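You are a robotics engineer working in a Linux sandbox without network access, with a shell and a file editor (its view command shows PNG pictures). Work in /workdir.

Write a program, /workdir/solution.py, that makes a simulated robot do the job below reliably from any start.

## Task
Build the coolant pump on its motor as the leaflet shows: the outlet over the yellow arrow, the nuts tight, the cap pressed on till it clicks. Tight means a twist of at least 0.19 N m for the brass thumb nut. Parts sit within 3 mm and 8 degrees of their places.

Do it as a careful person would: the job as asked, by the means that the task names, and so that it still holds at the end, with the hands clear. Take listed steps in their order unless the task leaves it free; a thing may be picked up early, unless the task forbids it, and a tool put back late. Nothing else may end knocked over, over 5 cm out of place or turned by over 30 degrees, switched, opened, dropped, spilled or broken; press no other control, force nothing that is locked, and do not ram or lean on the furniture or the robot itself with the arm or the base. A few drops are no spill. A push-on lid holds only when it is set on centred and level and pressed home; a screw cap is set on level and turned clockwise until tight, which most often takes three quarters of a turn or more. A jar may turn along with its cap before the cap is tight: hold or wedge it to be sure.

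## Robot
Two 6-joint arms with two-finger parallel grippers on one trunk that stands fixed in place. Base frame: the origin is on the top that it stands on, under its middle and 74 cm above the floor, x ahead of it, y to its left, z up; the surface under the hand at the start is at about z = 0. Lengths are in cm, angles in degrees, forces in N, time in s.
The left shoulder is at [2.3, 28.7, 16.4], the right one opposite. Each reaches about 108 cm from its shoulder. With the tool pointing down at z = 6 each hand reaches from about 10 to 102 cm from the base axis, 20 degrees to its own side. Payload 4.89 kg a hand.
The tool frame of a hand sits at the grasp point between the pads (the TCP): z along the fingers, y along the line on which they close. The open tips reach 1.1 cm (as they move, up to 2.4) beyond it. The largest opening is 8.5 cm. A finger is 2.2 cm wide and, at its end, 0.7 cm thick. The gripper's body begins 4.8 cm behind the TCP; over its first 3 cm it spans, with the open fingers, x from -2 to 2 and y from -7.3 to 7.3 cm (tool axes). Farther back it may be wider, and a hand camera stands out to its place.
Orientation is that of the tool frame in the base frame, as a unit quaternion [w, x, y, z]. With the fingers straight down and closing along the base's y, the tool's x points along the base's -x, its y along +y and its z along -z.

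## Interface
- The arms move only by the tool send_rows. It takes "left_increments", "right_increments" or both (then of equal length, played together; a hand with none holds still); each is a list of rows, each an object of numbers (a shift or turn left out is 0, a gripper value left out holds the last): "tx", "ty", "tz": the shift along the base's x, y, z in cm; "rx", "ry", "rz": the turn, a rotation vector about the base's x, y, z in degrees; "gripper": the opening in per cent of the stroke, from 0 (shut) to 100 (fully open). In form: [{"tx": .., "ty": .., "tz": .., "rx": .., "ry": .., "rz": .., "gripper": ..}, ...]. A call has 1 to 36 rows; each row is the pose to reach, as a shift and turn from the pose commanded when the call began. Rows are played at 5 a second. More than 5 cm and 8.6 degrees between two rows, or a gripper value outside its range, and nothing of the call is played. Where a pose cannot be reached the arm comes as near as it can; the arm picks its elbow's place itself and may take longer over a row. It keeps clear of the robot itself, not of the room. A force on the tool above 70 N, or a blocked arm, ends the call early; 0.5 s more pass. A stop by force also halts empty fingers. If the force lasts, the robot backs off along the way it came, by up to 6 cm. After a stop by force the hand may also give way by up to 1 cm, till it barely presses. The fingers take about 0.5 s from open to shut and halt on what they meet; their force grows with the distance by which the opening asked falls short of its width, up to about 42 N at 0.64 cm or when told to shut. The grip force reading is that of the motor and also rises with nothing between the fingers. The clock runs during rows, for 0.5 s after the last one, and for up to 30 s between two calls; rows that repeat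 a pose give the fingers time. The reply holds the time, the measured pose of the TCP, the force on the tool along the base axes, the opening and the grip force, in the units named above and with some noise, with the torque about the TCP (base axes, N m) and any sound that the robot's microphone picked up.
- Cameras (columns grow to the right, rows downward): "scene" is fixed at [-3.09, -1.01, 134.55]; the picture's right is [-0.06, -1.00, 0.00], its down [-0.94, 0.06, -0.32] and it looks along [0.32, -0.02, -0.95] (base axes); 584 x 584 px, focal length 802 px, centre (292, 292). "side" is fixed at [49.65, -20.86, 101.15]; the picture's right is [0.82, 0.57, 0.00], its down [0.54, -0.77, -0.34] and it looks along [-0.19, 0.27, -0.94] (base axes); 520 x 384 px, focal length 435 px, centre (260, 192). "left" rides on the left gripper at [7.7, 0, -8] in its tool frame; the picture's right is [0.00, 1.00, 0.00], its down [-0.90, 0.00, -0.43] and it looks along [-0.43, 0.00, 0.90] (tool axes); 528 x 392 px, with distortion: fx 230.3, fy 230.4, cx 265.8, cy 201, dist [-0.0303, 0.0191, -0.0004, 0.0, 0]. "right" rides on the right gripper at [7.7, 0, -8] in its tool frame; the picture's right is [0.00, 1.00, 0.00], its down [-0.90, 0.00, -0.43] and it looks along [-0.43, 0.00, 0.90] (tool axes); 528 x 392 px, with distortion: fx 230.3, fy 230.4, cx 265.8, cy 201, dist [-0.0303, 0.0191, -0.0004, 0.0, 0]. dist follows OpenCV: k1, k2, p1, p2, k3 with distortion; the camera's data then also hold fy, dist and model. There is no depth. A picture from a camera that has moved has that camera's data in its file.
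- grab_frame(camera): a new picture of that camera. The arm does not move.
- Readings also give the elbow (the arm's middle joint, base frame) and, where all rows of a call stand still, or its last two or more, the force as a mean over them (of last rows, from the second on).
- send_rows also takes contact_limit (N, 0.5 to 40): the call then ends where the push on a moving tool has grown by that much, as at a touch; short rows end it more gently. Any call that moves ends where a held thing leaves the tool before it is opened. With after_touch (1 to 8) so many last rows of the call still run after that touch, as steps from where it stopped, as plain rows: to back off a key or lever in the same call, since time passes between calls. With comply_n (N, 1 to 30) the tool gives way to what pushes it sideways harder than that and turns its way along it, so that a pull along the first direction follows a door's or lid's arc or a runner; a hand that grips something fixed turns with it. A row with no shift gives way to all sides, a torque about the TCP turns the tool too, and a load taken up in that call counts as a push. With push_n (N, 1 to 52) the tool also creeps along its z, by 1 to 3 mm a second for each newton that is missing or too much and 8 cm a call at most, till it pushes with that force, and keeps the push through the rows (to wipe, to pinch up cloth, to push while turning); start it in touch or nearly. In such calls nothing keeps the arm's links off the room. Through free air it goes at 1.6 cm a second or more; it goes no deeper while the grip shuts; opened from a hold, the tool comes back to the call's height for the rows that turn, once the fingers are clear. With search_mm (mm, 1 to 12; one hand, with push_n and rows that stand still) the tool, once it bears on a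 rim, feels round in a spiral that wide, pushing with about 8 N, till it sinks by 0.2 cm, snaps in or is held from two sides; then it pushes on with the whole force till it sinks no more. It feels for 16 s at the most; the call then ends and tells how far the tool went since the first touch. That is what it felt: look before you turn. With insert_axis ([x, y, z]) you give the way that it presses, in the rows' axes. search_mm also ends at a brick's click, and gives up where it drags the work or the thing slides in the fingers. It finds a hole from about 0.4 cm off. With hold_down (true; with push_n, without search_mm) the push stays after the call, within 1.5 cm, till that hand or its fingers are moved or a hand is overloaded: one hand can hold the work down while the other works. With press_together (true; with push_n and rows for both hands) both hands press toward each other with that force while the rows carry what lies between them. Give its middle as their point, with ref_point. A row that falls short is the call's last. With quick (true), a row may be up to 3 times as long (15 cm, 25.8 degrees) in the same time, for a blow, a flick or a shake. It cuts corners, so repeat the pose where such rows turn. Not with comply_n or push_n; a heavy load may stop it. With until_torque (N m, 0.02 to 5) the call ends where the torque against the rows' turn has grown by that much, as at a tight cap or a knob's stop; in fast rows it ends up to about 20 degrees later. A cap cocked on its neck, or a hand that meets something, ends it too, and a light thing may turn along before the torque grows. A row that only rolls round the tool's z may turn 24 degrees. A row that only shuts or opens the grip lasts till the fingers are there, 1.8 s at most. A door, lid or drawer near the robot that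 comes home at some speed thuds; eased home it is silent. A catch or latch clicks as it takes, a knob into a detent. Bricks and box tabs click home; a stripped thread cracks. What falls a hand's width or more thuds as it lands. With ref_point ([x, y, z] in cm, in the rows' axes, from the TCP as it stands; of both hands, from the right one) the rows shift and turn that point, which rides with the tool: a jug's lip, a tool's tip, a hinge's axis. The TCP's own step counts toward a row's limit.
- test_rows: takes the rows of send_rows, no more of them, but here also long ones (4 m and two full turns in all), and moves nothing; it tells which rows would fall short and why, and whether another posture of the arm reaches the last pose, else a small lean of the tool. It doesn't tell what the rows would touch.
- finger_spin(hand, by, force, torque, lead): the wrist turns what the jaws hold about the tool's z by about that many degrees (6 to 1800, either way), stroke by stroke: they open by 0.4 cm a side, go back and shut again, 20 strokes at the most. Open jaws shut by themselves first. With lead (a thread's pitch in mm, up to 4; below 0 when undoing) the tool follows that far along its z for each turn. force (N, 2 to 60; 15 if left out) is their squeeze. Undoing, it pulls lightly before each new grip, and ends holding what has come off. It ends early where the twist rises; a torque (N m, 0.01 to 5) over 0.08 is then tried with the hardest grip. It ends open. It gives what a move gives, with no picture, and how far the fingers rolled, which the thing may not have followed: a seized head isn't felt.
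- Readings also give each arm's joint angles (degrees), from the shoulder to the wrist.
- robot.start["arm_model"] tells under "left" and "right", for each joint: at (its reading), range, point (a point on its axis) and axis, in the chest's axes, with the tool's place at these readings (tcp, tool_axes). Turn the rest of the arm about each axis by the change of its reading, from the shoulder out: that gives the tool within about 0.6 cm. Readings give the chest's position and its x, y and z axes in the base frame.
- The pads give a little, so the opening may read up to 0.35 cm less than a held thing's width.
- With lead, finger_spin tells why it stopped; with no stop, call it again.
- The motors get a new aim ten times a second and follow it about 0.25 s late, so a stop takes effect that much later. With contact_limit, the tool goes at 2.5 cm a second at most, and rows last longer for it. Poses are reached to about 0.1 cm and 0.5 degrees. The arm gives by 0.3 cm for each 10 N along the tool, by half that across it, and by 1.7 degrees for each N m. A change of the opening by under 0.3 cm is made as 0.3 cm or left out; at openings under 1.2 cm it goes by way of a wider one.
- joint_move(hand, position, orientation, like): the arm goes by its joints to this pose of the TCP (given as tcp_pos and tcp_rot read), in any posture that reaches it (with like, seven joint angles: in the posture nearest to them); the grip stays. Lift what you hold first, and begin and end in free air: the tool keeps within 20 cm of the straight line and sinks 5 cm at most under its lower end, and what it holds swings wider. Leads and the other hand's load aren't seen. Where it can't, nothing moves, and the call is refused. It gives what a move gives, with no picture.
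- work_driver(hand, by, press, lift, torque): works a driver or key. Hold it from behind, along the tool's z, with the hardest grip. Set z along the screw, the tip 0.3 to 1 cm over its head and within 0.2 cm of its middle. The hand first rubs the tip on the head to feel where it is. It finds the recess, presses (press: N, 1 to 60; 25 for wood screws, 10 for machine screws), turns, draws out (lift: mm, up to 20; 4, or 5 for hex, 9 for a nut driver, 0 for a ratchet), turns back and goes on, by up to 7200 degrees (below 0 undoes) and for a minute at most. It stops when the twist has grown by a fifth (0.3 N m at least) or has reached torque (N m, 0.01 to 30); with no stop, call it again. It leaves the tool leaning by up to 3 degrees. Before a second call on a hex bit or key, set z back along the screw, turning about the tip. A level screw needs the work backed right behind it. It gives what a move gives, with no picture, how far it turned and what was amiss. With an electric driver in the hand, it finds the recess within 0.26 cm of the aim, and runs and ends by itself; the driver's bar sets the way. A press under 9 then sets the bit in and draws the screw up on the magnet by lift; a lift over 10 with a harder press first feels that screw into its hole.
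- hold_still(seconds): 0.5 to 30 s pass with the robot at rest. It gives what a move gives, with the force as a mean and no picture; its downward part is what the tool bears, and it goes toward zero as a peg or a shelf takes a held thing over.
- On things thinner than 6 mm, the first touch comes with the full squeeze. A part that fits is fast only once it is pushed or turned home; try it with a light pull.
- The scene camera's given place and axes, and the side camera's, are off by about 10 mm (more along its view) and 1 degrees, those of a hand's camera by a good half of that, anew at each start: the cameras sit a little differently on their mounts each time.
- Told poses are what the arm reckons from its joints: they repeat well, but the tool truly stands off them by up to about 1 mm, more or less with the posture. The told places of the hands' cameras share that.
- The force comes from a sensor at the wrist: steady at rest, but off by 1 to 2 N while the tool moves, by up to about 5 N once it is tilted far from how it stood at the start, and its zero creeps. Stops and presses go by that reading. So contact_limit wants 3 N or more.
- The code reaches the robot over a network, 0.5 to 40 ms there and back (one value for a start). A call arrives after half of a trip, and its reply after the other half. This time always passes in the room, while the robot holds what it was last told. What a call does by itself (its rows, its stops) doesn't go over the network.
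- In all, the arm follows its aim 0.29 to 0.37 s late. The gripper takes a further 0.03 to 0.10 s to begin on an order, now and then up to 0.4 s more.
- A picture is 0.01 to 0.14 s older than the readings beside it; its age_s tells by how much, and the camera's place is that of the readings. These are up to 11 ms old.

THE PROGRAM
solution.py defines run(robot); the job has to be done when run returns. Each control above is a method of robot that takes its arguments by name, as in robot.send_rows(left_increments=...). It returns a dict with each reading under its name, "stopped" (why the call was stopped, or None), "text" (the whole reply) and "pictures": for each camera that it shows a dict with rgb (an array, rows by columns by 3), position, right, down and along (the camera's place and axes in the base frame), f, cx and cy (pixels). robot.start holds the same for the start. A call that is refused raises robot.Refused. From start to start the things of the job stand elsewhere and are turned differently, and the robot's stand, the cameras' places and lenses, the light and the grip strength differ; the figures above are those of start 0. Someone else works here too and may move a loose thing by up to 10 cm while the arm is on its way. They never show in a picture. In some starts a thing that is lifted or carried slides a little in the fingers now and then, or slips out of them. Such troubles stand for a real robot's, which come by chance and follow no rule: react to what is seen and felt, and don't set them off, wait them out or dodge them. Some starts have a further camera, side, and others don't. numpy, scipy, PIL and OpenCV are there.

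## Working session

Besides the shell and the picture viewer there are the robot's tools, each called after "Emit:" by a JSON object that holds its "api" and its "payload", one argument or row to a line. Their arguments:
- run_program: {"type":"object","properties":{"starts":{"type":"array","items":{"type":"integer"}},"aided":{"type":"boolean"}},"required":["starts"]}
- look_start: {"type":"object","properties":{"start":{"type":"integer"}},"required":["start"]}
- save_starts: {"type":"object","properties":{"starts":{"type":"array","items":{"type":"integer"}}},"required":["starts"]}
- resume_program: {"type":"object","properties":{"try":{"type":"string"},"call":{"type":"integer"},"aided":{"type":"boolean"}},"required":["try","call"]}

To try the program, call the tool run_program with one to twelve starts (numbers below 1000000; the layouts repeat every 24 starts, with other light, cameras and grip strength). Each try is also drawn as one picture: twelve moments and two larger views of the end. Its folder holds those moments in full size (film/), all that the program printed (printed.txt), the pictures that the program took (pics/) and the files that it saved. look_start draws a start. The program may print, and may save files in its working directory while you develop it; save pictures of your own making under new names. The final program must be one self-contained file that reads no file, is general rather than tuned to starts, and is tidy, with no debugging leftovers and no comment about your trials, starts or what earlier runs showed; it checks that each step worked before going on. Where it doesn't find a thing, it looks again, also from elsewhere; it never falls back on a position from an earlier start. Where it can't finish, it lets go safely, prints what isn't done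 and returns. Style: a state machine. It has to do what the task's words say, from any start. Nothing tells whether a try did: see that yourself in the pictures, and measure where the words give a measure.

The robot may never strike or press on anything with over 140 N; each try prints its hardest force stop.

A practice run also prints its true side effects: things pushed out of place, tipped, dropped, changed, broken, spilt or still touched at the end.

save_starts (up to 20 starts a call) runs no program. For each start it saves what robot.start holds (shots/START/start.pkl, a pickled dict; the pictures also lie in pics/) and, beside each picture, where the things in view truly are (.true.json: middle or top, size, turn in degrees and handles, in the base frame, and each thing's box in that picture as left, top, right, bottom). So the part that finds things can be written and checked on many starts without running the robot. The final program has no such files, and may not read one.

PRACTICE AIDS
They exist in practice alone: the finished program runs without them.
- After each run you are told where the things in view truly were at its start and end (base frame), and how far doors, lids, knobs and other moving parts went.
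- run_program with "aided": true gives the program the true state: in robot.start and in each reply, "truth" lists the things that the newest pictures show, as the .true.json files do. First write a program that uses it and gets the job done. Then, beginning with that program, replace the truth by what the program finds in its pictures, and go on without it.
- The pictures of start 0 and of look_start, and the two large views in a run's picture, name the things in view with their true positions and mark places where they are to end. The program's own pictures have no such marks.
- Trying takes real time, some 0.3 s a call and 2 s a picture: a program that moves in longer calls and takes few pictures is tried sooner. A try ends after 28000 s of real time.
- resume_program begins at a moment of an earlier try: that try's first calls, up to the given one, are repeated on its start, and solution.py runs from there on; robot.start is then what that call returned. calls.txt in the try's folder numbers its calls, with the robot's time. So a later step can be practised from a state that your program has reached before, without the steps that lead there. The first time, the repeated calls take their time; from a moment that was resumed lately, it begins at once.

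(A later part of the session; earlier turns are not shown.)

```bash
cd /workdir; sed -n 346,700p src/g_job.py; cat dev/devrun.py dev/ed.py
```

```text
    def check(self):
        part = self.part
        if part.shape is SEAL:
            for attempt in itertools.count():
                seal = self.inspect(part, np.array([0.3, 0.3, 0.1, 5, 5, 0]))
                self.note('seal', seal.pos, seal.tilt)
                if seal.tilt < 2.5 and norm(seal.pos[:2]) < 0.12:
                    break
                if attempt == 6:
                    raise Setback('the seal does not lie flat')
                self.centre_seal(attempt)
        else:
            self.note('seat', self.inspect(part, np.array([0.04, 0.04, 0.1, 0.5, 0.5, 2])).pos - part.seat)
        self.advance(part, FITTED)
        return self.choose

    # ------------------------------------------------------------ fallen parts

    def fallen_grips(self, part):
        """Widths and tool poses that take a fallen part across its waist, or by its ends."""
        thing, floor, height = part.thing, self.table.floor(part.thing), part.shape.height
        yaws = range(0, 360, 15) if thing.tilt > 173 else [heading(-thing.rot[:, 2])]
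        holds = [(part.width, thing.waist + shift * thing.rot[:, 2], yaw) for yaw in yaws
                 for shift in ((0, 1.7, -1.7) if part.shape is SPINDLE else (0,))]
        if abs(thing.tilt - 90) < 25:
            holds.append((height, thing.middle, yaws[0] + 90))
        for (width, point, yaw), pitch, flip in itertools.product(
                holds, (45, 35, 22, 0, -22, -45), (0, 180)):
            rot = pointing(yaw, pitch) @ turn('z', flip)
            pos = point - (finger_reach(width) - 0.2 - 0.07 * width) * rot[:, 2]
            if pitch:
                lack = over_floor(pos, rot, width, floor)[0][2] - pos[2]
                pos = pos + np.clip(lack / rot[2, 0], -0.85, 0.85) * rot[:, 0]
            yield width, over_floor(pos, rot, width, floor)

    def setting(self, thing, width, pose):
        """The least tilt at which a part so gripped can be put on the table.

        With it comes the pose of the tool that puts the part over the origin.
        """
        body = hand_balls(width)
        body = body[body[:, 3] > TIP_BALL]
        for tilt in (0, 90, -90):
            rest = resting(thing.shape, tilt)
            pos, rot = over_floor(*in_hand(thing, pose).tool_for(rest.pos, rest.rot), width, 0)
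            clear = (pos[2] + body[:, :3] @ rot[2] - body[:, 3]).min() > 0.2
            if abs(tilt) < thing.tilt - 20 and slant(rot) > 120 and clear:
                return abs(tilt), (pos, rot)
        return thing.tilt, (pose[0] - at_height(thing.middle, self.table.floor(thing)), pose[1])

    def free_spots(self, near):
        """Places on the table, the freest and nearest first."""
        spots = corners(range(16, 53, 3), range(-33, 34, 3), (0,))
        solids = POST + [solid for group in self.cell.solids.values() for solid in group]
        room = np.min([solid.distance(spots + 0.2 * UP) for solid in solids], 0)
        return spots[np.argsort(norm(spots - near, axis=1) / 8 - np.minimum(room, 10))]

    def set_out(self):
        """Moves a fallen or hemmed-in part into the open, turned toward upright if it can be."""
        part, thing = self.part, self.part.thing

        def worth(option):
            merit, _, width, pose = option
            tilt, (_, rot) = self.setting(thing, width, pose)
            return (merit - tilt / 8 - max(160 - slant(rot), 0) / 10 + pose[1][2, 0] / 2
                    - 2 * (width != part.width))

        options = self.rate_grips(part, self.grips(part) if thing.tilt < 20 else self.fallen_grips(part))
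        if not options:
            raise Setback(f'no hand can take the {part.name}')
        _, hand, width, pose = max(options, key=worth)
        self.take(hand, width, *pose)
        tilt, (pos, rot) = self.setting(self.held.carried(*self.source), width, self.source)
        load, hand.load = hand.load, hand.load[:0]

        def room(pos, rot):
            """Clearance for putting the part down, and for the grip that will stand it up."""
            poses, down = [(pos, rot), (pos + 6 * UP, rot)], self.held.carried(pos, rot)
            if 20 < tilt < 173:
                poses.append((down.middle + 2 * UP, pointing(heading(-down.rot[:, 2]), 45)))
            return min(0.6, self.room(hand, poses, width + 1.4, ('finger tips',)))

        pose = max(((spot + turn('z', yaw) @ pos, turn('z', yaw) @ rot)
                    for spot in self.free_spots(pose[0])[:60:4] for yaw in range(0, 360, 30)),
                   key=lambda pose: room(*pose))
        hand.load = load
        return self.put_down(*pose)

    def put_down(self, pos, rot):
        hand = self.hand
        hand.travel(at_height(pos, max(10.5, pos[2] + 4.5)), rot)
        hand.line(pos + 1.5 * UP, step=2)
        hand.lower(pos[2] - 0.1, 4)
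        self.part.thing = self.held.carried(*hand.pose)
        self.release(LOOSE)
        self.table.update()
        return self.choose

    # ------------------------------------------------------------ nuts

    def nut_grip(self, nut, rot):
        return self.table.pump.point(at_height(nut.seat, 17.15)) - self.KNURL * rot[:, 2], rot

    def turning_room(self, hand, nut, other, turns=2, pitch=0, flip=0):
        """Tool orientations on a nut, 15 degrees apart clockwise, and their clearance."""
        rots = [pointing(-15 * k, pitch) @ turn('z', flip) for k in range(int(24 * turns))]
        postures = [hand.arm.solve(*self.nut_grip(nut, rot)) for rot in rots]
        reached = np.array([posture is not None for posture in postures])
        room = np.full(len(rots), -np.inf)
        if reached.any():
            room[reached] = self.cell.clearance(
                hand, np.array(list(itertools.compress(postures, reached))), 3.3,
                ('pump', 'stud of ' + nut.name), other)
        return rots, room

    def reach_nut(self, nut, rot):
        """Sets the open fingers round a nut on its stud."""
        hand = self.hand
        hand.travel(self.nut_grip(nut, rot)[0] + 4 * UP, rot, 3.3)
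        self.sight_pump()
        pos, _ = self.nut_grip(nut, rot)
        hand.settle(pos + 2 * UP)
        if hand.lower(pos[2]):
            raise Setback(f'the fingers met something at {nut.name}')

    def run_down(self):
        """Screws the nuts down in turn until each begins to bear."""
        loose = [nut for nut in self.table.nuts if nut.stage < SNUG]
        for limit, nut in itertools.product((5.2 * 360, 3 * 360), loose):
            options = []
            for hand in self.cell.hands:
                rots, room = self.turning_room(hand, nut, hand.other.parked())
                spans, _ = ndimage.label(room > 0.4)
                if spans.any():
                    span = np.array(rots)[spans == np.bincount(spans)[1:].argmax() + 1]
                    options.append((len(span) + 4 * (hand is self.hand), hand, span))
            if not options:
                raise Setback(f'no hand can turn {nut.name}')
            _, hand, span = max(options, key=lambda option: option[0])
            self.use(hand)
            self.reach_nut(nut, span[0])
            stroke = 15. * (len(span) - 1)
            for turned in np.arange(0, limit, stroke):
                if turned:
                    hand.send([{}] + hand.roll_rows(-stroke, lead=0.1), 3.3)
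                bears = hand.send([{}] + hand.roll_rows(stroke, lead=0.1), 0, until_torque=0.09)
                if abs(hand.width - nut.width) > 0.2:
                    raise Setback(f'{nut.name} is not between the fingers')
                if bears:
                    break
            hand.set_width(3.3)
            hand.rise(4)
            nut.seat[2] = 16.15
            self.table.pump.shape = self.table.pump_shape()
        for nut in loose:
            self.advance(nut, SNUG)
        return self.choose

    def holds(self, nut):
        """Ways to hold the pump, by another nut or by its inlet, while a nut is tightened."""
        pump = self.table.pump
        others = [other for other in self.table.nuts if other is not nut]
        for holder, anchor, yaw, pitch, flip in itertools.product(
                self.cell.hands, others + [None], range(0, 360, 20), (55, 42), (0, 180)):
            rot = pointing(yaw, pitch) @ turn('z', flip)
            pos = at_height(pump.point(anchor.seat) if anchor else pump.pos, 17.45) - 2 * rot[:, 2]
            room = self.room(holder, [(pos, rot), (pos - 5 * rot[:, 2], rot)], 3.6,
                             ('pump', anchor and 'stud of ' + anchor.name))
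            if room > 0:
                merit = min(2 * room, self.working_room(holder, (pos, rot), nut)[0], 1.5)
                serves_more = merit > 1 and any(self.working_room(holder, (pos, rot), other)[0] > 1
                                                for other in others if other is not anchor)
                yield merit + 0.3 * serves_more - flip / 1000, holder, (pos, rot), anchor

    def working_room(self, holder, pose, nut):
        """Clearance and first orientation of the best short stroke beside the holding hand."""
        options = []
        for pitch, flip in ((0, 0), (30, 0), (30, 180)):
            rots, room = self.turning_room(holder.other, nut, holder.arm.solve(*pose), 1.2, pitch, flip)
            room = np.lib.stride_tricks.sliding_window_view(room, 4).min(-1) - 0.3 * bool(pitch)
            options.append((room.max(), rots[room.argmax()]))
            if room.max() > 1:
                break
        return max(options, key=lambda option: option[0])

    def take_hold(self, holder, pose):
        pump, (pos, rot) = self.table.pump, pose
        grip = pump.local(pos)
        self.use(holder)
        holder.travel(pos - 5 * rot[:, 2], rot, 3.6)
        self.sight_pump()
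        holder.settle(pump.point(grip) - 3 * rot[:, 2])
        if holder.line(pump.point(grip), step=0.4, contact_limit=5):
            raise Setback('the holding hand met something')
        holder.set_width(0)
        if not 1.9 < holder.width < 2.7:
            raise Setback('the pump is not held')
        self.holder, self.hand = holder, holder.other

    def let_go_of_pump(self):
        holder, self.holder = self.holder, None
        if holder:
            holder.set_width(3.6)
            holder.line(holder.aim[0] - 5 * holder.aim[1][:, 2], step=2)
            self.use(holder)

    def hold_serves(self, nut):
        return bool(self.holder and nut is not self.anchor
                    and self.working_room(self.holder, self.holder.aim, nut)[0] > 1)

    def tighten(self):
        """Tightens the next nut while the other hand holds the pump.

        A nut that goes further down eases the others, so these are then tried again.
        """
        nuts = self.table.nuts
        nut = min((nut for nut in nuts if nut.stage < FAST),
                  key=lambda nut: (nut.rounds, not self.hold_serves(nut)))
        if not self.hold_serves(nut):
            self.let_go_of_pump()
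            merit, holder, pose, self.anchor = max(self.holds(nut), key=lambda hold: hold[0],
                                                   default=(-np.inf,) * 4)
            self.note('hold', nut.name, merit, self.anchor and self.anchor.name)
            if merit < -0.8:
                raise Setback(f'the pump cannot be held for {nut.name}')
            self.take_hold(holder, pose)
        self.reach_nut(nut, self.working_room(self.holder, self.holder.aim, nut)[1])
        strokes = self.turn_tight(nut)
        self.note('tight', nut.name, strokes, self.slips)
        if (strokes > 1 or not nut.rounds) and nut.rounds < 3:
            for other in nuts:
                other.stage = SNUG
        nut.rounds += 1
        self.advance(nut, FAST)
        if all(nut.stage == FAST for nut in nuts):
            self.let_go_of_pump()
        return self.choose

    def turn_tight(self, nut):
        """Turns till the twist is well over the 0.19 N m of a tight nut. Returns the strokes.

        Weak fingers slip over the knurl sooner, so less is asked of them.
        """
        hand = self.hand
        for stroke in range(1, 21):
            hand.set_width(0)
            if abs(hand.width - nut.width) > 0.2:
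                raise Setback(f'{nut.name} is not between the fingers')
            twist = np.clip(0.0115 * hand.reading('grasp_force'), 0.22, 0.32) - 0.01 * self.slips
            if hand.send(hand.swing_rows(38, self.KNURL, 5), until_torque=max(twist, 0.205)):
                hand.send(hand.swing_rows(6, self.KNURL))
                hand.set_width(3.3)
                hand.rise(4)
                return stroke
            self.slips += stroke > 7
            hand.send([{}] + hand.swing_rows(-38, self.KNURL), 3.3)
        raise Setback(f'{nut.name} does not get tight')

    # ------------------------------------------------------------ the cap

    def press_cap(self):
        """Presses the cap with the shut fingers, harder and harder, till it clicks."""
        pump, cap = self.table.pump, self.part
        self.come_over_pump(3)
        hand = self.hand
        self.sight_pump()
        top = cap.seat[2] + CAP.height + finger_reach(0)
        hand.set_width(0)
        hand.settle(at_height(pump.pos, top + 0.8))
        hand.lower(top + 0.1)
        for force in (12, 20, 30, 40, 50):
            hand.push(force)
            if self.cell.clicked:
                break
        hand.line(at_height(hand.aim[0], top + 3), step=1)
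        if not self.cell.clicked:
            raise Setback('the cap did not click')
        self.advance(cap, FAST)
        return self.choose

    # ------------------------------------------------------------ setbacks and the end

    def recover(self):
        """Gets the hands clear, and then finds out how things stand."""
        hand, part, pump = self.hand, self.part, self.table.pump
        if self.held and hand.width < 0.25:
            over = pump and norm((hand.pose[0] - pump.pos)[:2]) < 6
            self.release(PLACED if over else LOOSE)
            if over:
                return self.check
        elif hand.shut and not self.held:
            hand.set_width(min(hand.width + 0.9, STROKE))
        self.withdraw()
        self.let_go_of_pump()
        if self.held and (part.stage == LOOSE or self.setbacks % 3 == 0):
            return self.put_back
        return self.search if self.table.sheet else self.survey

    def put_back(self):
        """Returns the held part to where it was taken, to be gripped anew."""
        return self.put_down(*self.source)

    def give_up(self):
        with suppress(Setback):
            self.recover()
        with suppress(Setback):
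            if self.held:
                self.put_back()
        for part in self.table.parts:
            if part.stage < FITTED:
                print(f'Not done: the {part.name} is not fitted.')
            elif part.stage < FAST and part.shape in (NUT, CAP):
                print(f'Not done: the {part.name} is not made fast.')

    def finish(self):
        self.hand.rise(8)
        print('The pump is built.')

    def note(self, *things):
        pass


def run(robot):
    Job(robot).run()
"""Development wrapper: logs, checkpoints, resume."""
import sys,pickle,time,io,traceback,os,glob
import numpy as np
import pump as P
np.set_printoptions(suppress=True,precision=2,linewidth=200)
SH={k:v for k,v in vars(P).items() if isinstance(v,P.Shape)}
SN={id(v):k for k,v in SH.items()}
TN=dict(MOTOR='pump motor',REAR='white rear casing',SPINDLE='ceramic spindle',RING='carbon thrust ring',IMPELLER='green impeller',SEAL='red casing seal',FRONT='black front casing',STRAINER='brass inlet strainer',NUT='brass thumb nut',CAP='orange inlet cap',BOARD='pump parts board')
class Pk(pickle.Pickler):
    def persistent_id(s,o):
        if isinstance(o,P.Shape) and id(o) in SN: return SN[id(o)]
        if isinstance(o,Spy): return 'robot'
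        if isinstance(o,P.View): return 'view'
class Un(pickle.Unpickler):
    robot=None
    def persistent_load(s,k): return s.robot if k=='robot' else None if k=='view' else SH[k]
def f(x):
    if isinstance(x,(float,np.floating)): return f'{x:.2f}'
    if isinstance(x,(list,tuple)): return '['+' '.join(map(f,x))+']'
    if isinstance(x,np.ndarray): return f(x.tolist())
    return str(x)
class Spy:
    def __init__(s,robot):
        s.r=robot; s.start=robot.start; s.Refused=robot.Refused; s.n=0; s.t=0; s.truth=robot.start.get('truth'); s.out=open('log.txt','w',buffering=1); s.t0=time.time()
    def log(s,*a): print(f'{s.n:4d} {s.t:6.1f}',*map(f,a),file=s.out)
    def __getattr__(s,name):
        def call(**k):
            try: r=getattr(s.r,name)(**k)
            finally: s.n+=1
            s.t=r.get('time_s',s.t)
            if r.get('pictures') and r.get('truth'): s.truth=r['truth']
            if name not in('grab_frame','test_rows'):
                h='left' if 'left_increments' in k or k.get('hand')=='left' else 'right' if name!='hold_still' else getattr(s,'last','left'); s.last=h
                rows=k.get(h+'_increments',[]); o={a:b for a,b in k.items() if 'increments' not in a}
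                extra=[l for l in r['text'].splitlines() if any(w in l.lower() for w in('sound','heard','click','thud','crack','micro','short'))]
                s.log('   >',h[0],len(rows),{a:round(b,2) for a,b in rows[-1].items() if abs(b)>.005} if rows else name,o or '',r[h+'_tcp_pos'],'F',r[h+'_ft_force'],'Tz',r[h+'_ft_torque'][2],'w',r[h+'_gripper_width'],'g',r[h+'_grasp_force'],(r['stopped'] or '')[:60],*extra)
                if 'left the' in (r['stopped'] or ''): s.log('TEXT',r['text'].replace('\n',' | '))
            elif name=='test_rows' and 'fall short' in r['text']: s.log('   test',r['text'][:200].replace('\n',' '))
            return r
        return call
    def true(s,shape,pos):
        n=TN.get(SN.get(id(shape),'MOTOR')); T=s.truth['things'] if isinstance(s.truth,dict) else s.truth
        c=[t for t in T or [] if t['name']==n]
        if not c: return ''
        t=min(c,key=lambda t:np.linalg.norm(np.array(t['centre'])-pos)); p=np.array(t['centre'],float); y=t['yaw']
        if n=='pump motor': p-=P.turn('z',y)@[-.65,.55,0]; y+=30
        if 'front' in n: p-=P.turn('z',y)@[.54,1.11,0]; y+=30
        return f"true {p[0]:.2f} {p[1]:.2f} z{t['foot_top_z']} yaw {y:.0f} tilt {t['tilt']}"
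def setup(robot):
    spy=Spy(robot); rec=[]
    fit0,search0,look0=P.fit,P.Plan.search,P.Hand.look
    def fit(things,views,*a,**k):
        before=[t.pos.copy() for t in things]; q=fit0(things,views,*a,**k)
        for t,b,x in zip(things,before,q): spy.log('  fit',SN.get(id(t.shape),'PUMP'),f'{len(views)}v q',x,t.pos,'moved',t.pos-b,'yaw',t.yaw,'tilt',t.tilt,spy.true(t.shape,t.pos))
        if k.get('mount_freedom') is not None: spy.log('  mounts',*[m.error for m in dict.fromkeys(v.mount for v in views)])
        return q
    def search(self,shape,*a,**k):
        r=search0(self,shape,*a,**k); spy.log('  search',SN.get(id(shape),'PUMP'),*[f'{s:.2f}@{t.middle[0]:.1f},{t.middle[1]:.1f}/{t.tilt:.0f}' for s,t in r]); return r
    def look(self):
        v=look0(self); spy.log('  look',self.name)
        d=dict(vars(v)); d.pop('smooth'); d.pop('logs'); d.pop('fingers'); d['mount']=dict(vars(v.mount)); d['truth']=spy.truth
        os.makedirs('views',exist_ok=True); pickle.dump(d,open(f'views/{spy.n:04d}.pkl','wb')); return v
    cm0=P.colour_match
    def cm(t,*a,**k):
        r=cm0(t,*a,**k); spy.log('  colour',SN.get(id(t.shape),'PUMP'),r); return r
    P.colour_match=cm
    id0=P.Table.identify
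    def identify(self,part,views):
        g=part.thing.middle; log=spy.log; shares=[]
        def quiet(*a):
            if a[0]=='  fit': shares.append(f'{a[9]:.0f}:{a[3]:.2f}' if 0 else f'{a[10]:.0f}:{a[3]:.2f}')
        spy.log=quiet
        try: r=id0(self,part,views)
        finally: del spy.log
        t=part.thing; spy.log('IDENT',part.name,len(views),'v',*( [t.middle,'low',t.hull()[:,2].min(),'tilt',t.tilt] if t else ['none',g]),'|',spy.true(part.shape,g),'|',*shares); return r
    P.Table.identify=identify
    ff0=P.Table.find_fallen
    def ff(self,plan,part):
        spy.log=lambda *a:None
        try: r=ff0(self,plan,part)
        finally: del spy.log
        spy.log('FALLEN',part.name,self.dbg); return r
    P.Table.find_fallen=ff
    P.fit,P.Plan.search,P.Hand.look=fit,search,look
    P.Job.note=lambda self,*a:spy.log('  note',*a)
    def wrap(name):
        m=getattr(P.Job,name)
        def g(self):
            spy.log('STATE',name,self.part.name if self.part else '',self.hand.name,f'real {time.time()-spy.t0:.0f}')
            os.makedirs('ck',exist_ok=True); Pk(open(f'ck/{spy.n:04d}_{name}.pkl','wb')).dump({k:(v.__name__ if callable(v) else v) for k,v in vars(self).items()})
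            if STOP and STOP(self,name): raise SystemExit
            try: return m(self)
            except P.Setback as e: spy.log('SETBACK',e,'|',spy.true(self.part.shape,self.hand.pose[0]) if self.part else ''); raise
        g.__name__=name; setattr(P.Job,name,g)
    for name in STATES:
        if hasattr(P.Job,name): wrap(name)
    return spy
STATES='survey choose pick place check run_down tighten press_cap search finish give_up recover put_back set_out examine'.split()
STOP=None
def run(robot,resume=None,body=None):
    spy=setup(robot)
    try:
        if resume:
            fn,=glob.glob(f'/workdir/runs/{resume}*.pkl'); u=Un(open(fn,'rb')); u.robot=spy
            job=P.Job.__new__(P.Job); vars(job).update(u.load()); spy.n=int(os.path.basename(fn)[:4])
            if body: body(job,spy)
            else: job.run(getattr(job,os.path.basename(fn)[5:-4]))
        elif body: body(P.Job(spy),spy)
        else: P.Job(spy).run()
    except SystemExit: pass
    except Exception:
        spy.log(traceback.format_exc()); print(traceback.format_exc().splitlines()[-1])
    spy.log('END',f'real {time.time()-spy.t0:.0f}')
def sub(p,a,b,c=1):
    p='/workdir/'+p; s=open(p).read(); assert s.count(a)>=1,(p,a); open(p,'w').write(s.replace(a,b) if c==0 else s.replace(a,b,c))
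def cut(p,a,b,new):
    """Replaces the text from a up to (not including) b."""
    p='/workdir/'+p; s=open(p).read(); i=s.index(a); j=s.index(b,i+1) if b else len(s); open(p,'w').write(s[:i]+new+s[j:])
```

```bash
cd /workdir; mkdir -p tmp/src_031 && cp src/* tmp/src_031/; cat tmp/ident.py tmp/fall.py tmp/both.sh tmp/both2.sh dev/offline.py dev/exp2.py tmp/res.py; ls runs | tail -12
```

```text
"""Re-runs every identify of some runs offline."""
import sys,re,os; sys.path.insert(0,'/workdir/dev')
from offline import *
import pump as P, devrun
def cases(pat='030_*'):
    for d in sorted(glob.glob(f'/workdir/runs/{pat}')):
        run=os.path.basename(d); cks=sorted(int(os.path.basename(f)[:4]) for f in glob.glob(d+'/ck/*_examine.pkl')); vn=vnums(run)
        for l in open(d+'/log.txt'):
            if 'IDENT' in l:
                n=int(l.split()[0]); c=max(k for k in cks if k<n); yield run,c,[m for m in vn if c<m<=n]
def truth_of(views,part,job,near):
    name=devrun.TN[devrun.SN[id(part.shape)]]; T=views[-1].truth; T=T['things'] if isinstance(T,dict) else T
    c=[t for t in T if t['name']==name and norm((np.array(t['centre'])-near)[:2])<7]
    return min(c,key=lambda t:norm((np.array(t['centre'])-near)[:2])) if c else None
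if __name__=='__main__':
    only=sys.argv[2:] ; k=0; part_no=int(sys.argv[1][0]); parts=int(sys.argv[1][2])
    for i,(run,c,ns) in enumerate(cases()):
        if i%parts!=part_no: continue
        job=job_at(f'{run}/ck/{c:04d}_examine'); part=job.part
        if only and not any(o in part.name for o in only): continue
        job.table.place_board_parts() if 0 else None
        V=[view(run,m) for m in ns]; g=part.thing.middle; t=truth_of(V,part,job,g); t0=time.time()
        job.table.identify(part,V); th=part.thing
        s=f'{th.middle[0]:.1f},{th.middle[1]:.1f},{th.middle[2]:.2f} t{th.tilt:.0f} y{heading(th.rot[:,2]):.0f}' if th else 'none'
        ts=f"{t['centre'][0]:.1f},{t['centre'][1]:.1f},{t['centre'][2]:.1f} t{t['tilt']}" if t else 'none'
        ok=(not th and not t) or (th and t and norm(th.middle-t['centre'])<0.3 and abs(th.tilt-t['tilt'])<5) or (th and t and part.shape in(RING,SPINDLE,SEAL) and norm(th.middle-t['centre'])<0.3 and abs(180-th.tilt-t['tilt'])<5)
        print('ok ' if ok else 'BAD',run[4:],ns[-1],part.name[-8:],s,'|',ts,getattr(job.table,'dbg',''),flush=True)
"""Re-runs the search after each drop offline."""
import sys,re,os; sys.path.insert(0,'/workdir/dev')
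from offline import *
import pump as P, devrun
def cases(pat):
    for d in sorted(glob.glob(f'/workdir/runs/{pat}')):
        run=os.path.basename(d); L=open(d+'/log.txt').read().splitlines(); vn=vnums(run)
        for i,l in enumerate(L):
            if 'RES dropped' in l or ('SETBACK' in l and 'left the tool' in l):
                st=[(int(x.split()[0]),x.split()[3]) for x in L[i:] if ' STATE ' in x][:4]
                k=[j for j,s in enumerate(st) if s[1]=='search'][0]
                c=st[k][0]; ns=[m for m in vn if c<m<=st[k+1][0]][:4]
                if len(ns): yield run,c,ns
if __name__=='__main__':
    no,parts=int(sys.argv[1][0]),int(sys.argv[1][2])
    for i,(run,c,ns) in enumerate(cases(sys.argv[2] if len(sys.argv)>2 else '030_*')):
        if i%parts!=no: continue
        job=job_at(f'{run}/ck/{c:04d}_search'); part=job.part; V=[view(run,m) for m in ns]; centre=at_height(job.hand.aim[0],28)
        name=devrun.TN[devrun.SN[id(part.shape)]]; T=V[-1].truth; T=T['things'] if isinstance(T,dict) else T
        known=[p.thing.middle for p in job.table.parts if p.thing and p.shape is part.shape]
        c_=[t for t in T if t['name']==name and all(norm(np.array(t['centre'])-k)>1.2 for k in known)]
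        t0=time.time(); job.table.review(V,centre); th=part.thing; t=c_[-1] if c_ else None
        ok=th and t and norm((th.middle-t['centre'])[:2])<2.5
        print('ok ' if ok else 'BAD',run[9:],ns[-1],part.name[-8:],f'c{centre[0]:.0f},{centre[1]:.0f}',t and f"T{t['centre'][0]:.0f},{t['centre'][1]:.0f},{t['centre'][2]:.0f}/{t['tilt']}",'|',getattr(job.table,'dbg',''),flush=True)
cd /workdir; (python3 tmp/ident.py 0/2 "$@" > tmp/i0.txt 2>&1 & python3 tmp/ident.py 1/2 "$@" > tmp/i1.txt 2>&1; wait); cat tmp/i0.txt tmp/i1.txt | sort -k2,2 -k3,3n > tmp/i.txt
cd /workdir; (python3 tmp/fall.py 0/2 "$@" > tmp/i0.txt 2>&1 & python3 tmp/fall.py 1/2 "$@" > tmp/i1.txt 2>&1; wait); cat tmp/i0.txt tmp/i1.txt | sort -k1,1 -k4,4 > tmp/f.txt
import os,sys,pickle,glob,time; sys.path[:0]=['/workdir/dev','/workdir/tmp']
from pump import *
from layouts import layout
from mont import mont
np.set_printoptions(suppress=True,precision=3,linewidth=170)
class Fake:
    Refused=RuntimeError
    def __init__(s,start): s.start=start
    def grab_frame(s,camera): return dict(pictures={camera:s.pic})
def load(path):
    D=pickle.load(open(path,'rb')); r=Fake(D['start']); cell=Cell(r); V=[]
    for d in D['shots']:
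        cell.reply=d['reply']; r.pic=d['picture']
        V.append(next(h for h in cell.hands if h.name==d['hand']).look())
    return cell,V
def surveys(pat='0*'):
    for f in sorted(glob.glob(f'/workdir/runs/{pat}/survey.pkl')): yield int(f.split('start')[1].split('/')[0]),f
def bgr(v): return np.ascontiguousarray(v.rgb[:,:,::-1])
def truth(s,n):
    o=[]
    for m,x,y,a in layout(s):
        if m==n:
            p=np.array([x,y,0.])
            if n=='motor': p=p-turn('z',a)@[-.65,.55,0]; a+=30
            if n=='front': p=p-turn('z',a)@[.54,1.11,0]; a+=30
            o.append((p,a))
    return o
def overlay(v,things,screens=(),S=4,box=None):
    im=cv2.resize(bgr(v),None,fx=S,fy=S,interpolation=cv2.INTER_CUBIC); allp=[]
    for th in things:
        p,sl,off,st=trace(th,v,1.5,[o for o in screens if o is not th])
        px=v.project(p); allp.append(px)
        for q,o,s_ in zip(px,off,st):
            cv2.circle(im,tuple(np.int32((q+0.5)*S-0.5+0.5)),1,(0,255,0) if s_>.5 and abs(o)<.6 else (0,0,255),-1)
    if box is None:
        P=np.vstack(allp)
        if not len(P): return im[:10,:10]
        box=np.r_[np.maximum(P.min(0)-12,0),P.max(0)+12]
    x0,y0,x1,y1=np.int32(np.array(box)*S)
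    return im[y0:y1,x0:x1]
def view(run,n):
    d=pickle.load(open(f'/workdir/runs/{run}/views/{n:04d}.pkl','rb')); v=View.__new__(View); m=Mount.__new__(Mount); vars(m).update(d['mount']); vars(v).update(d); v.mount=m
    v.smooth=cv2.GaussianBlur(v.rgb.astype(np.float32),(0,0),0.55); v.logs=np.log(v.smooth+4); v.fingers=finger_solids(v.width); return v
def vnums(run): return sorted(int(f[-8:-4]) for f in glob.glob(f'/workdir/runs/{run}/views/*.pkl'))
TN=dict(MOTOR='pump motor',REAR='white rear casing',SPINDLE='ceramic spindle',RING='carbon thrust ring',IMPELLER='green impeller',SEAL='red casing seal',FRONT='black front casing',STRAINER='brass inlet strainer',NUT='brass thumb nut',CAP='orange inlet cap',BOARD='pump parts board')
def true_things(v,key):
    T=v.truth['things'] if isinstance(v.truth,dict) else v.truth; o=[]
    for t in T:
        if t['name']==TN[key]:
            p=np.array(t['centre'],float); y=t['yaw']; p[2]=t['foot_top_z'][0]
            if key=='MOTOR': p-=turn('z',y)@[-.65,.55,0]; y+=30
            if key=='FRONT': p-=turn('z',y)@[.54,1.11,0]; y+=30
            o.append(Thing(globals()[key],p,turn('z',y)))
    return o
def show(ims,cols=3,out='/workdir/tmp/o.png',w=None):
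    if w: ims=[cv2.resize(i,None,fx=w/max(i.shape[:2]),fy=w/max(i.shape[:2]),interpolation=cv2.INTER_AREA if max(i.shape[:2])>w else cv2.INTER_CUBIC) for i in ims]
    mont(ims,out,cols)
def job_at(pat):
    import devrun
    fn=sorted(glob.glob(f'/workdir/runs/{pat}*.pkl'))[0]; u=devrun.Un(open(fn,'rb')); u.robot=None
    job=Job.__new__(Job); vars(job).update(u.load())
    for p in job.table.parts: vars(p).setdefault('tried',[]); vars(p).setdefault('misses',[])
    run=pat.split('/')[0]; c=sorted(int(os.path.basename(f)[:4]) for f in glob.glob(f'/workdir/runs/{run}/ck/*.pkl'))[1]
    job.table.first_views=[view(run,m) for m in vnums(run) if m<=c]
    for v in job.table.first_views: v.mount=min(job.cell.hands,key=lambda h:norm(h.mount.axes-v.mount.axes)+norm(h.mount.place-v.mount.place)).mount
    return job
"""Drops parts on purpose and lets the program get them back."""
import numpy as np, pump as P, os, devrun
from pump import *
def body(job,spy):
    s=int(abs(spy.start['left_tcp_pos'][0])*1000+abs(spy.start['right_tcp_pos'][1])*100); rng=np.random.default_rng(s+SEED)
    job.survey(); t=job.table
    parts=[t.parts[k] for k in (0,1,2,3,5,7,10,11)]; parts=[parts[k] for k in rng.permutation(len(parts))]
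    count=[0]
    def choose():
        part=job.part
        if t.missing(): return job.survey
        return job.examine if part.doubtful else job.set_out if part.thing.tilt>20 else job.pick
    def place():
        hand,part=job.hand,job.part
        job.sight_load(hand.look()); spy.log('RES held',part.name,count[0],'tilt',job.held.carried(*hand.pose).tilt,spy.true(part.shape,hand.pose[0]),'setbacks',job.setbacks)
        if count[0]>=DROPS or spy.t>LIMIT: job.put_down(*job.source); part.doubtful=False; return None
        count[0]+=1; job.setbacks=0
        if count[0]>1 or part.shape not in (SPINDLE,RING,SEAL):
            for _ in range(30):
                pos=at_height(hand.aim[0],rng.uniform(9,18))+polar(rng.uniform(0,6),rng.uniform(0,360)); rot=pointing(rng.uniform(0,360),rng.uniform(35,75))@turn('z',180*rng.integers(2))
                if hand.reaches((pos,rot),2) and norm((pos-t.pump.pos)[:2])>8: hand.travel(pos,rot); break
        hand.load=hand.load[:0]; job.held=None; part.stage=LOOSE
        hand.set_width(min(part.width+3,8.5)); spy.log('RES dropped',part.name); job.withdraw(); return job.search
    choose.__name__='choose'; job.choose=choose; job.place=place; job.give_up=lambda: spy.log('RES FAILED',job.part.name)
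    for part in parts:
        if spy.t>LIMIT: break
        job.part=part; count[0]=0; job.setbacks=0; job.PATIENCE=5
        job.run(job.pick)
        if job.held: job.release(LOOSE)
        if not part.thing: t.parts.remove(part); t.update()
        part.doubtful=False
SEED=1; DROPS=2; LIMIT=800
import sys,re
for run in sys.argv[1:]:
    print('==',run); last=[]
    for l in open(f'/workdir/runs/{run}/log.txt'):
        l=l.strip(); n=l.split()[0] if l else ''
        if 'IDENT' in l:
            a,b,c=l.split('IDENT')[1].split('|')
            a=re.sub(r'\[(\S+) (\S+) \S+\]',lambda m:f'{float(m[1]):.0f},{float(m[2]):.0f}',a); a=a.replace('thumb ','').replace('lower thrust ','').replace(' 4 v','')
            a=re.sub(r'tilt (\d+)\.\d+',r't\1',a); b=re.sub(r'true (\S+) (\S+) z\[(\S+), \S+ yaw \S+ tilt ',lambda m:f'{float(m[1]):.0f},{float(m[2]):.0f},{m[3]} t',b)
            o='I'+a+'|'+b
        elif 'RES held' in l:
            o='HELD'+re.sub(r'tilt.*tilt','T',l.split('held')[1]).replace('thumb ','').replace('lower thrust ','').replace('setbacks ','s')
            if ' 0 T' in o: continue
        elif 'RES FAILED' in l: o='FAILED'
        elif 'SETBACK' in l and 'made out' not in l: o='!'+l.split('SETBACK')[1].split('|')[0][:42]
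        elif 'Traceback' in l: o=l
        else: continue
        if o[:24] not in last: print(n,o)
        last=last[-2:]+[o[:24]]
030_start22
030_start5
030_start7
030_start9
031_start0
031_start11
031_start18
031_start20
031_start23
031_start3
031_start6
031_start8
```

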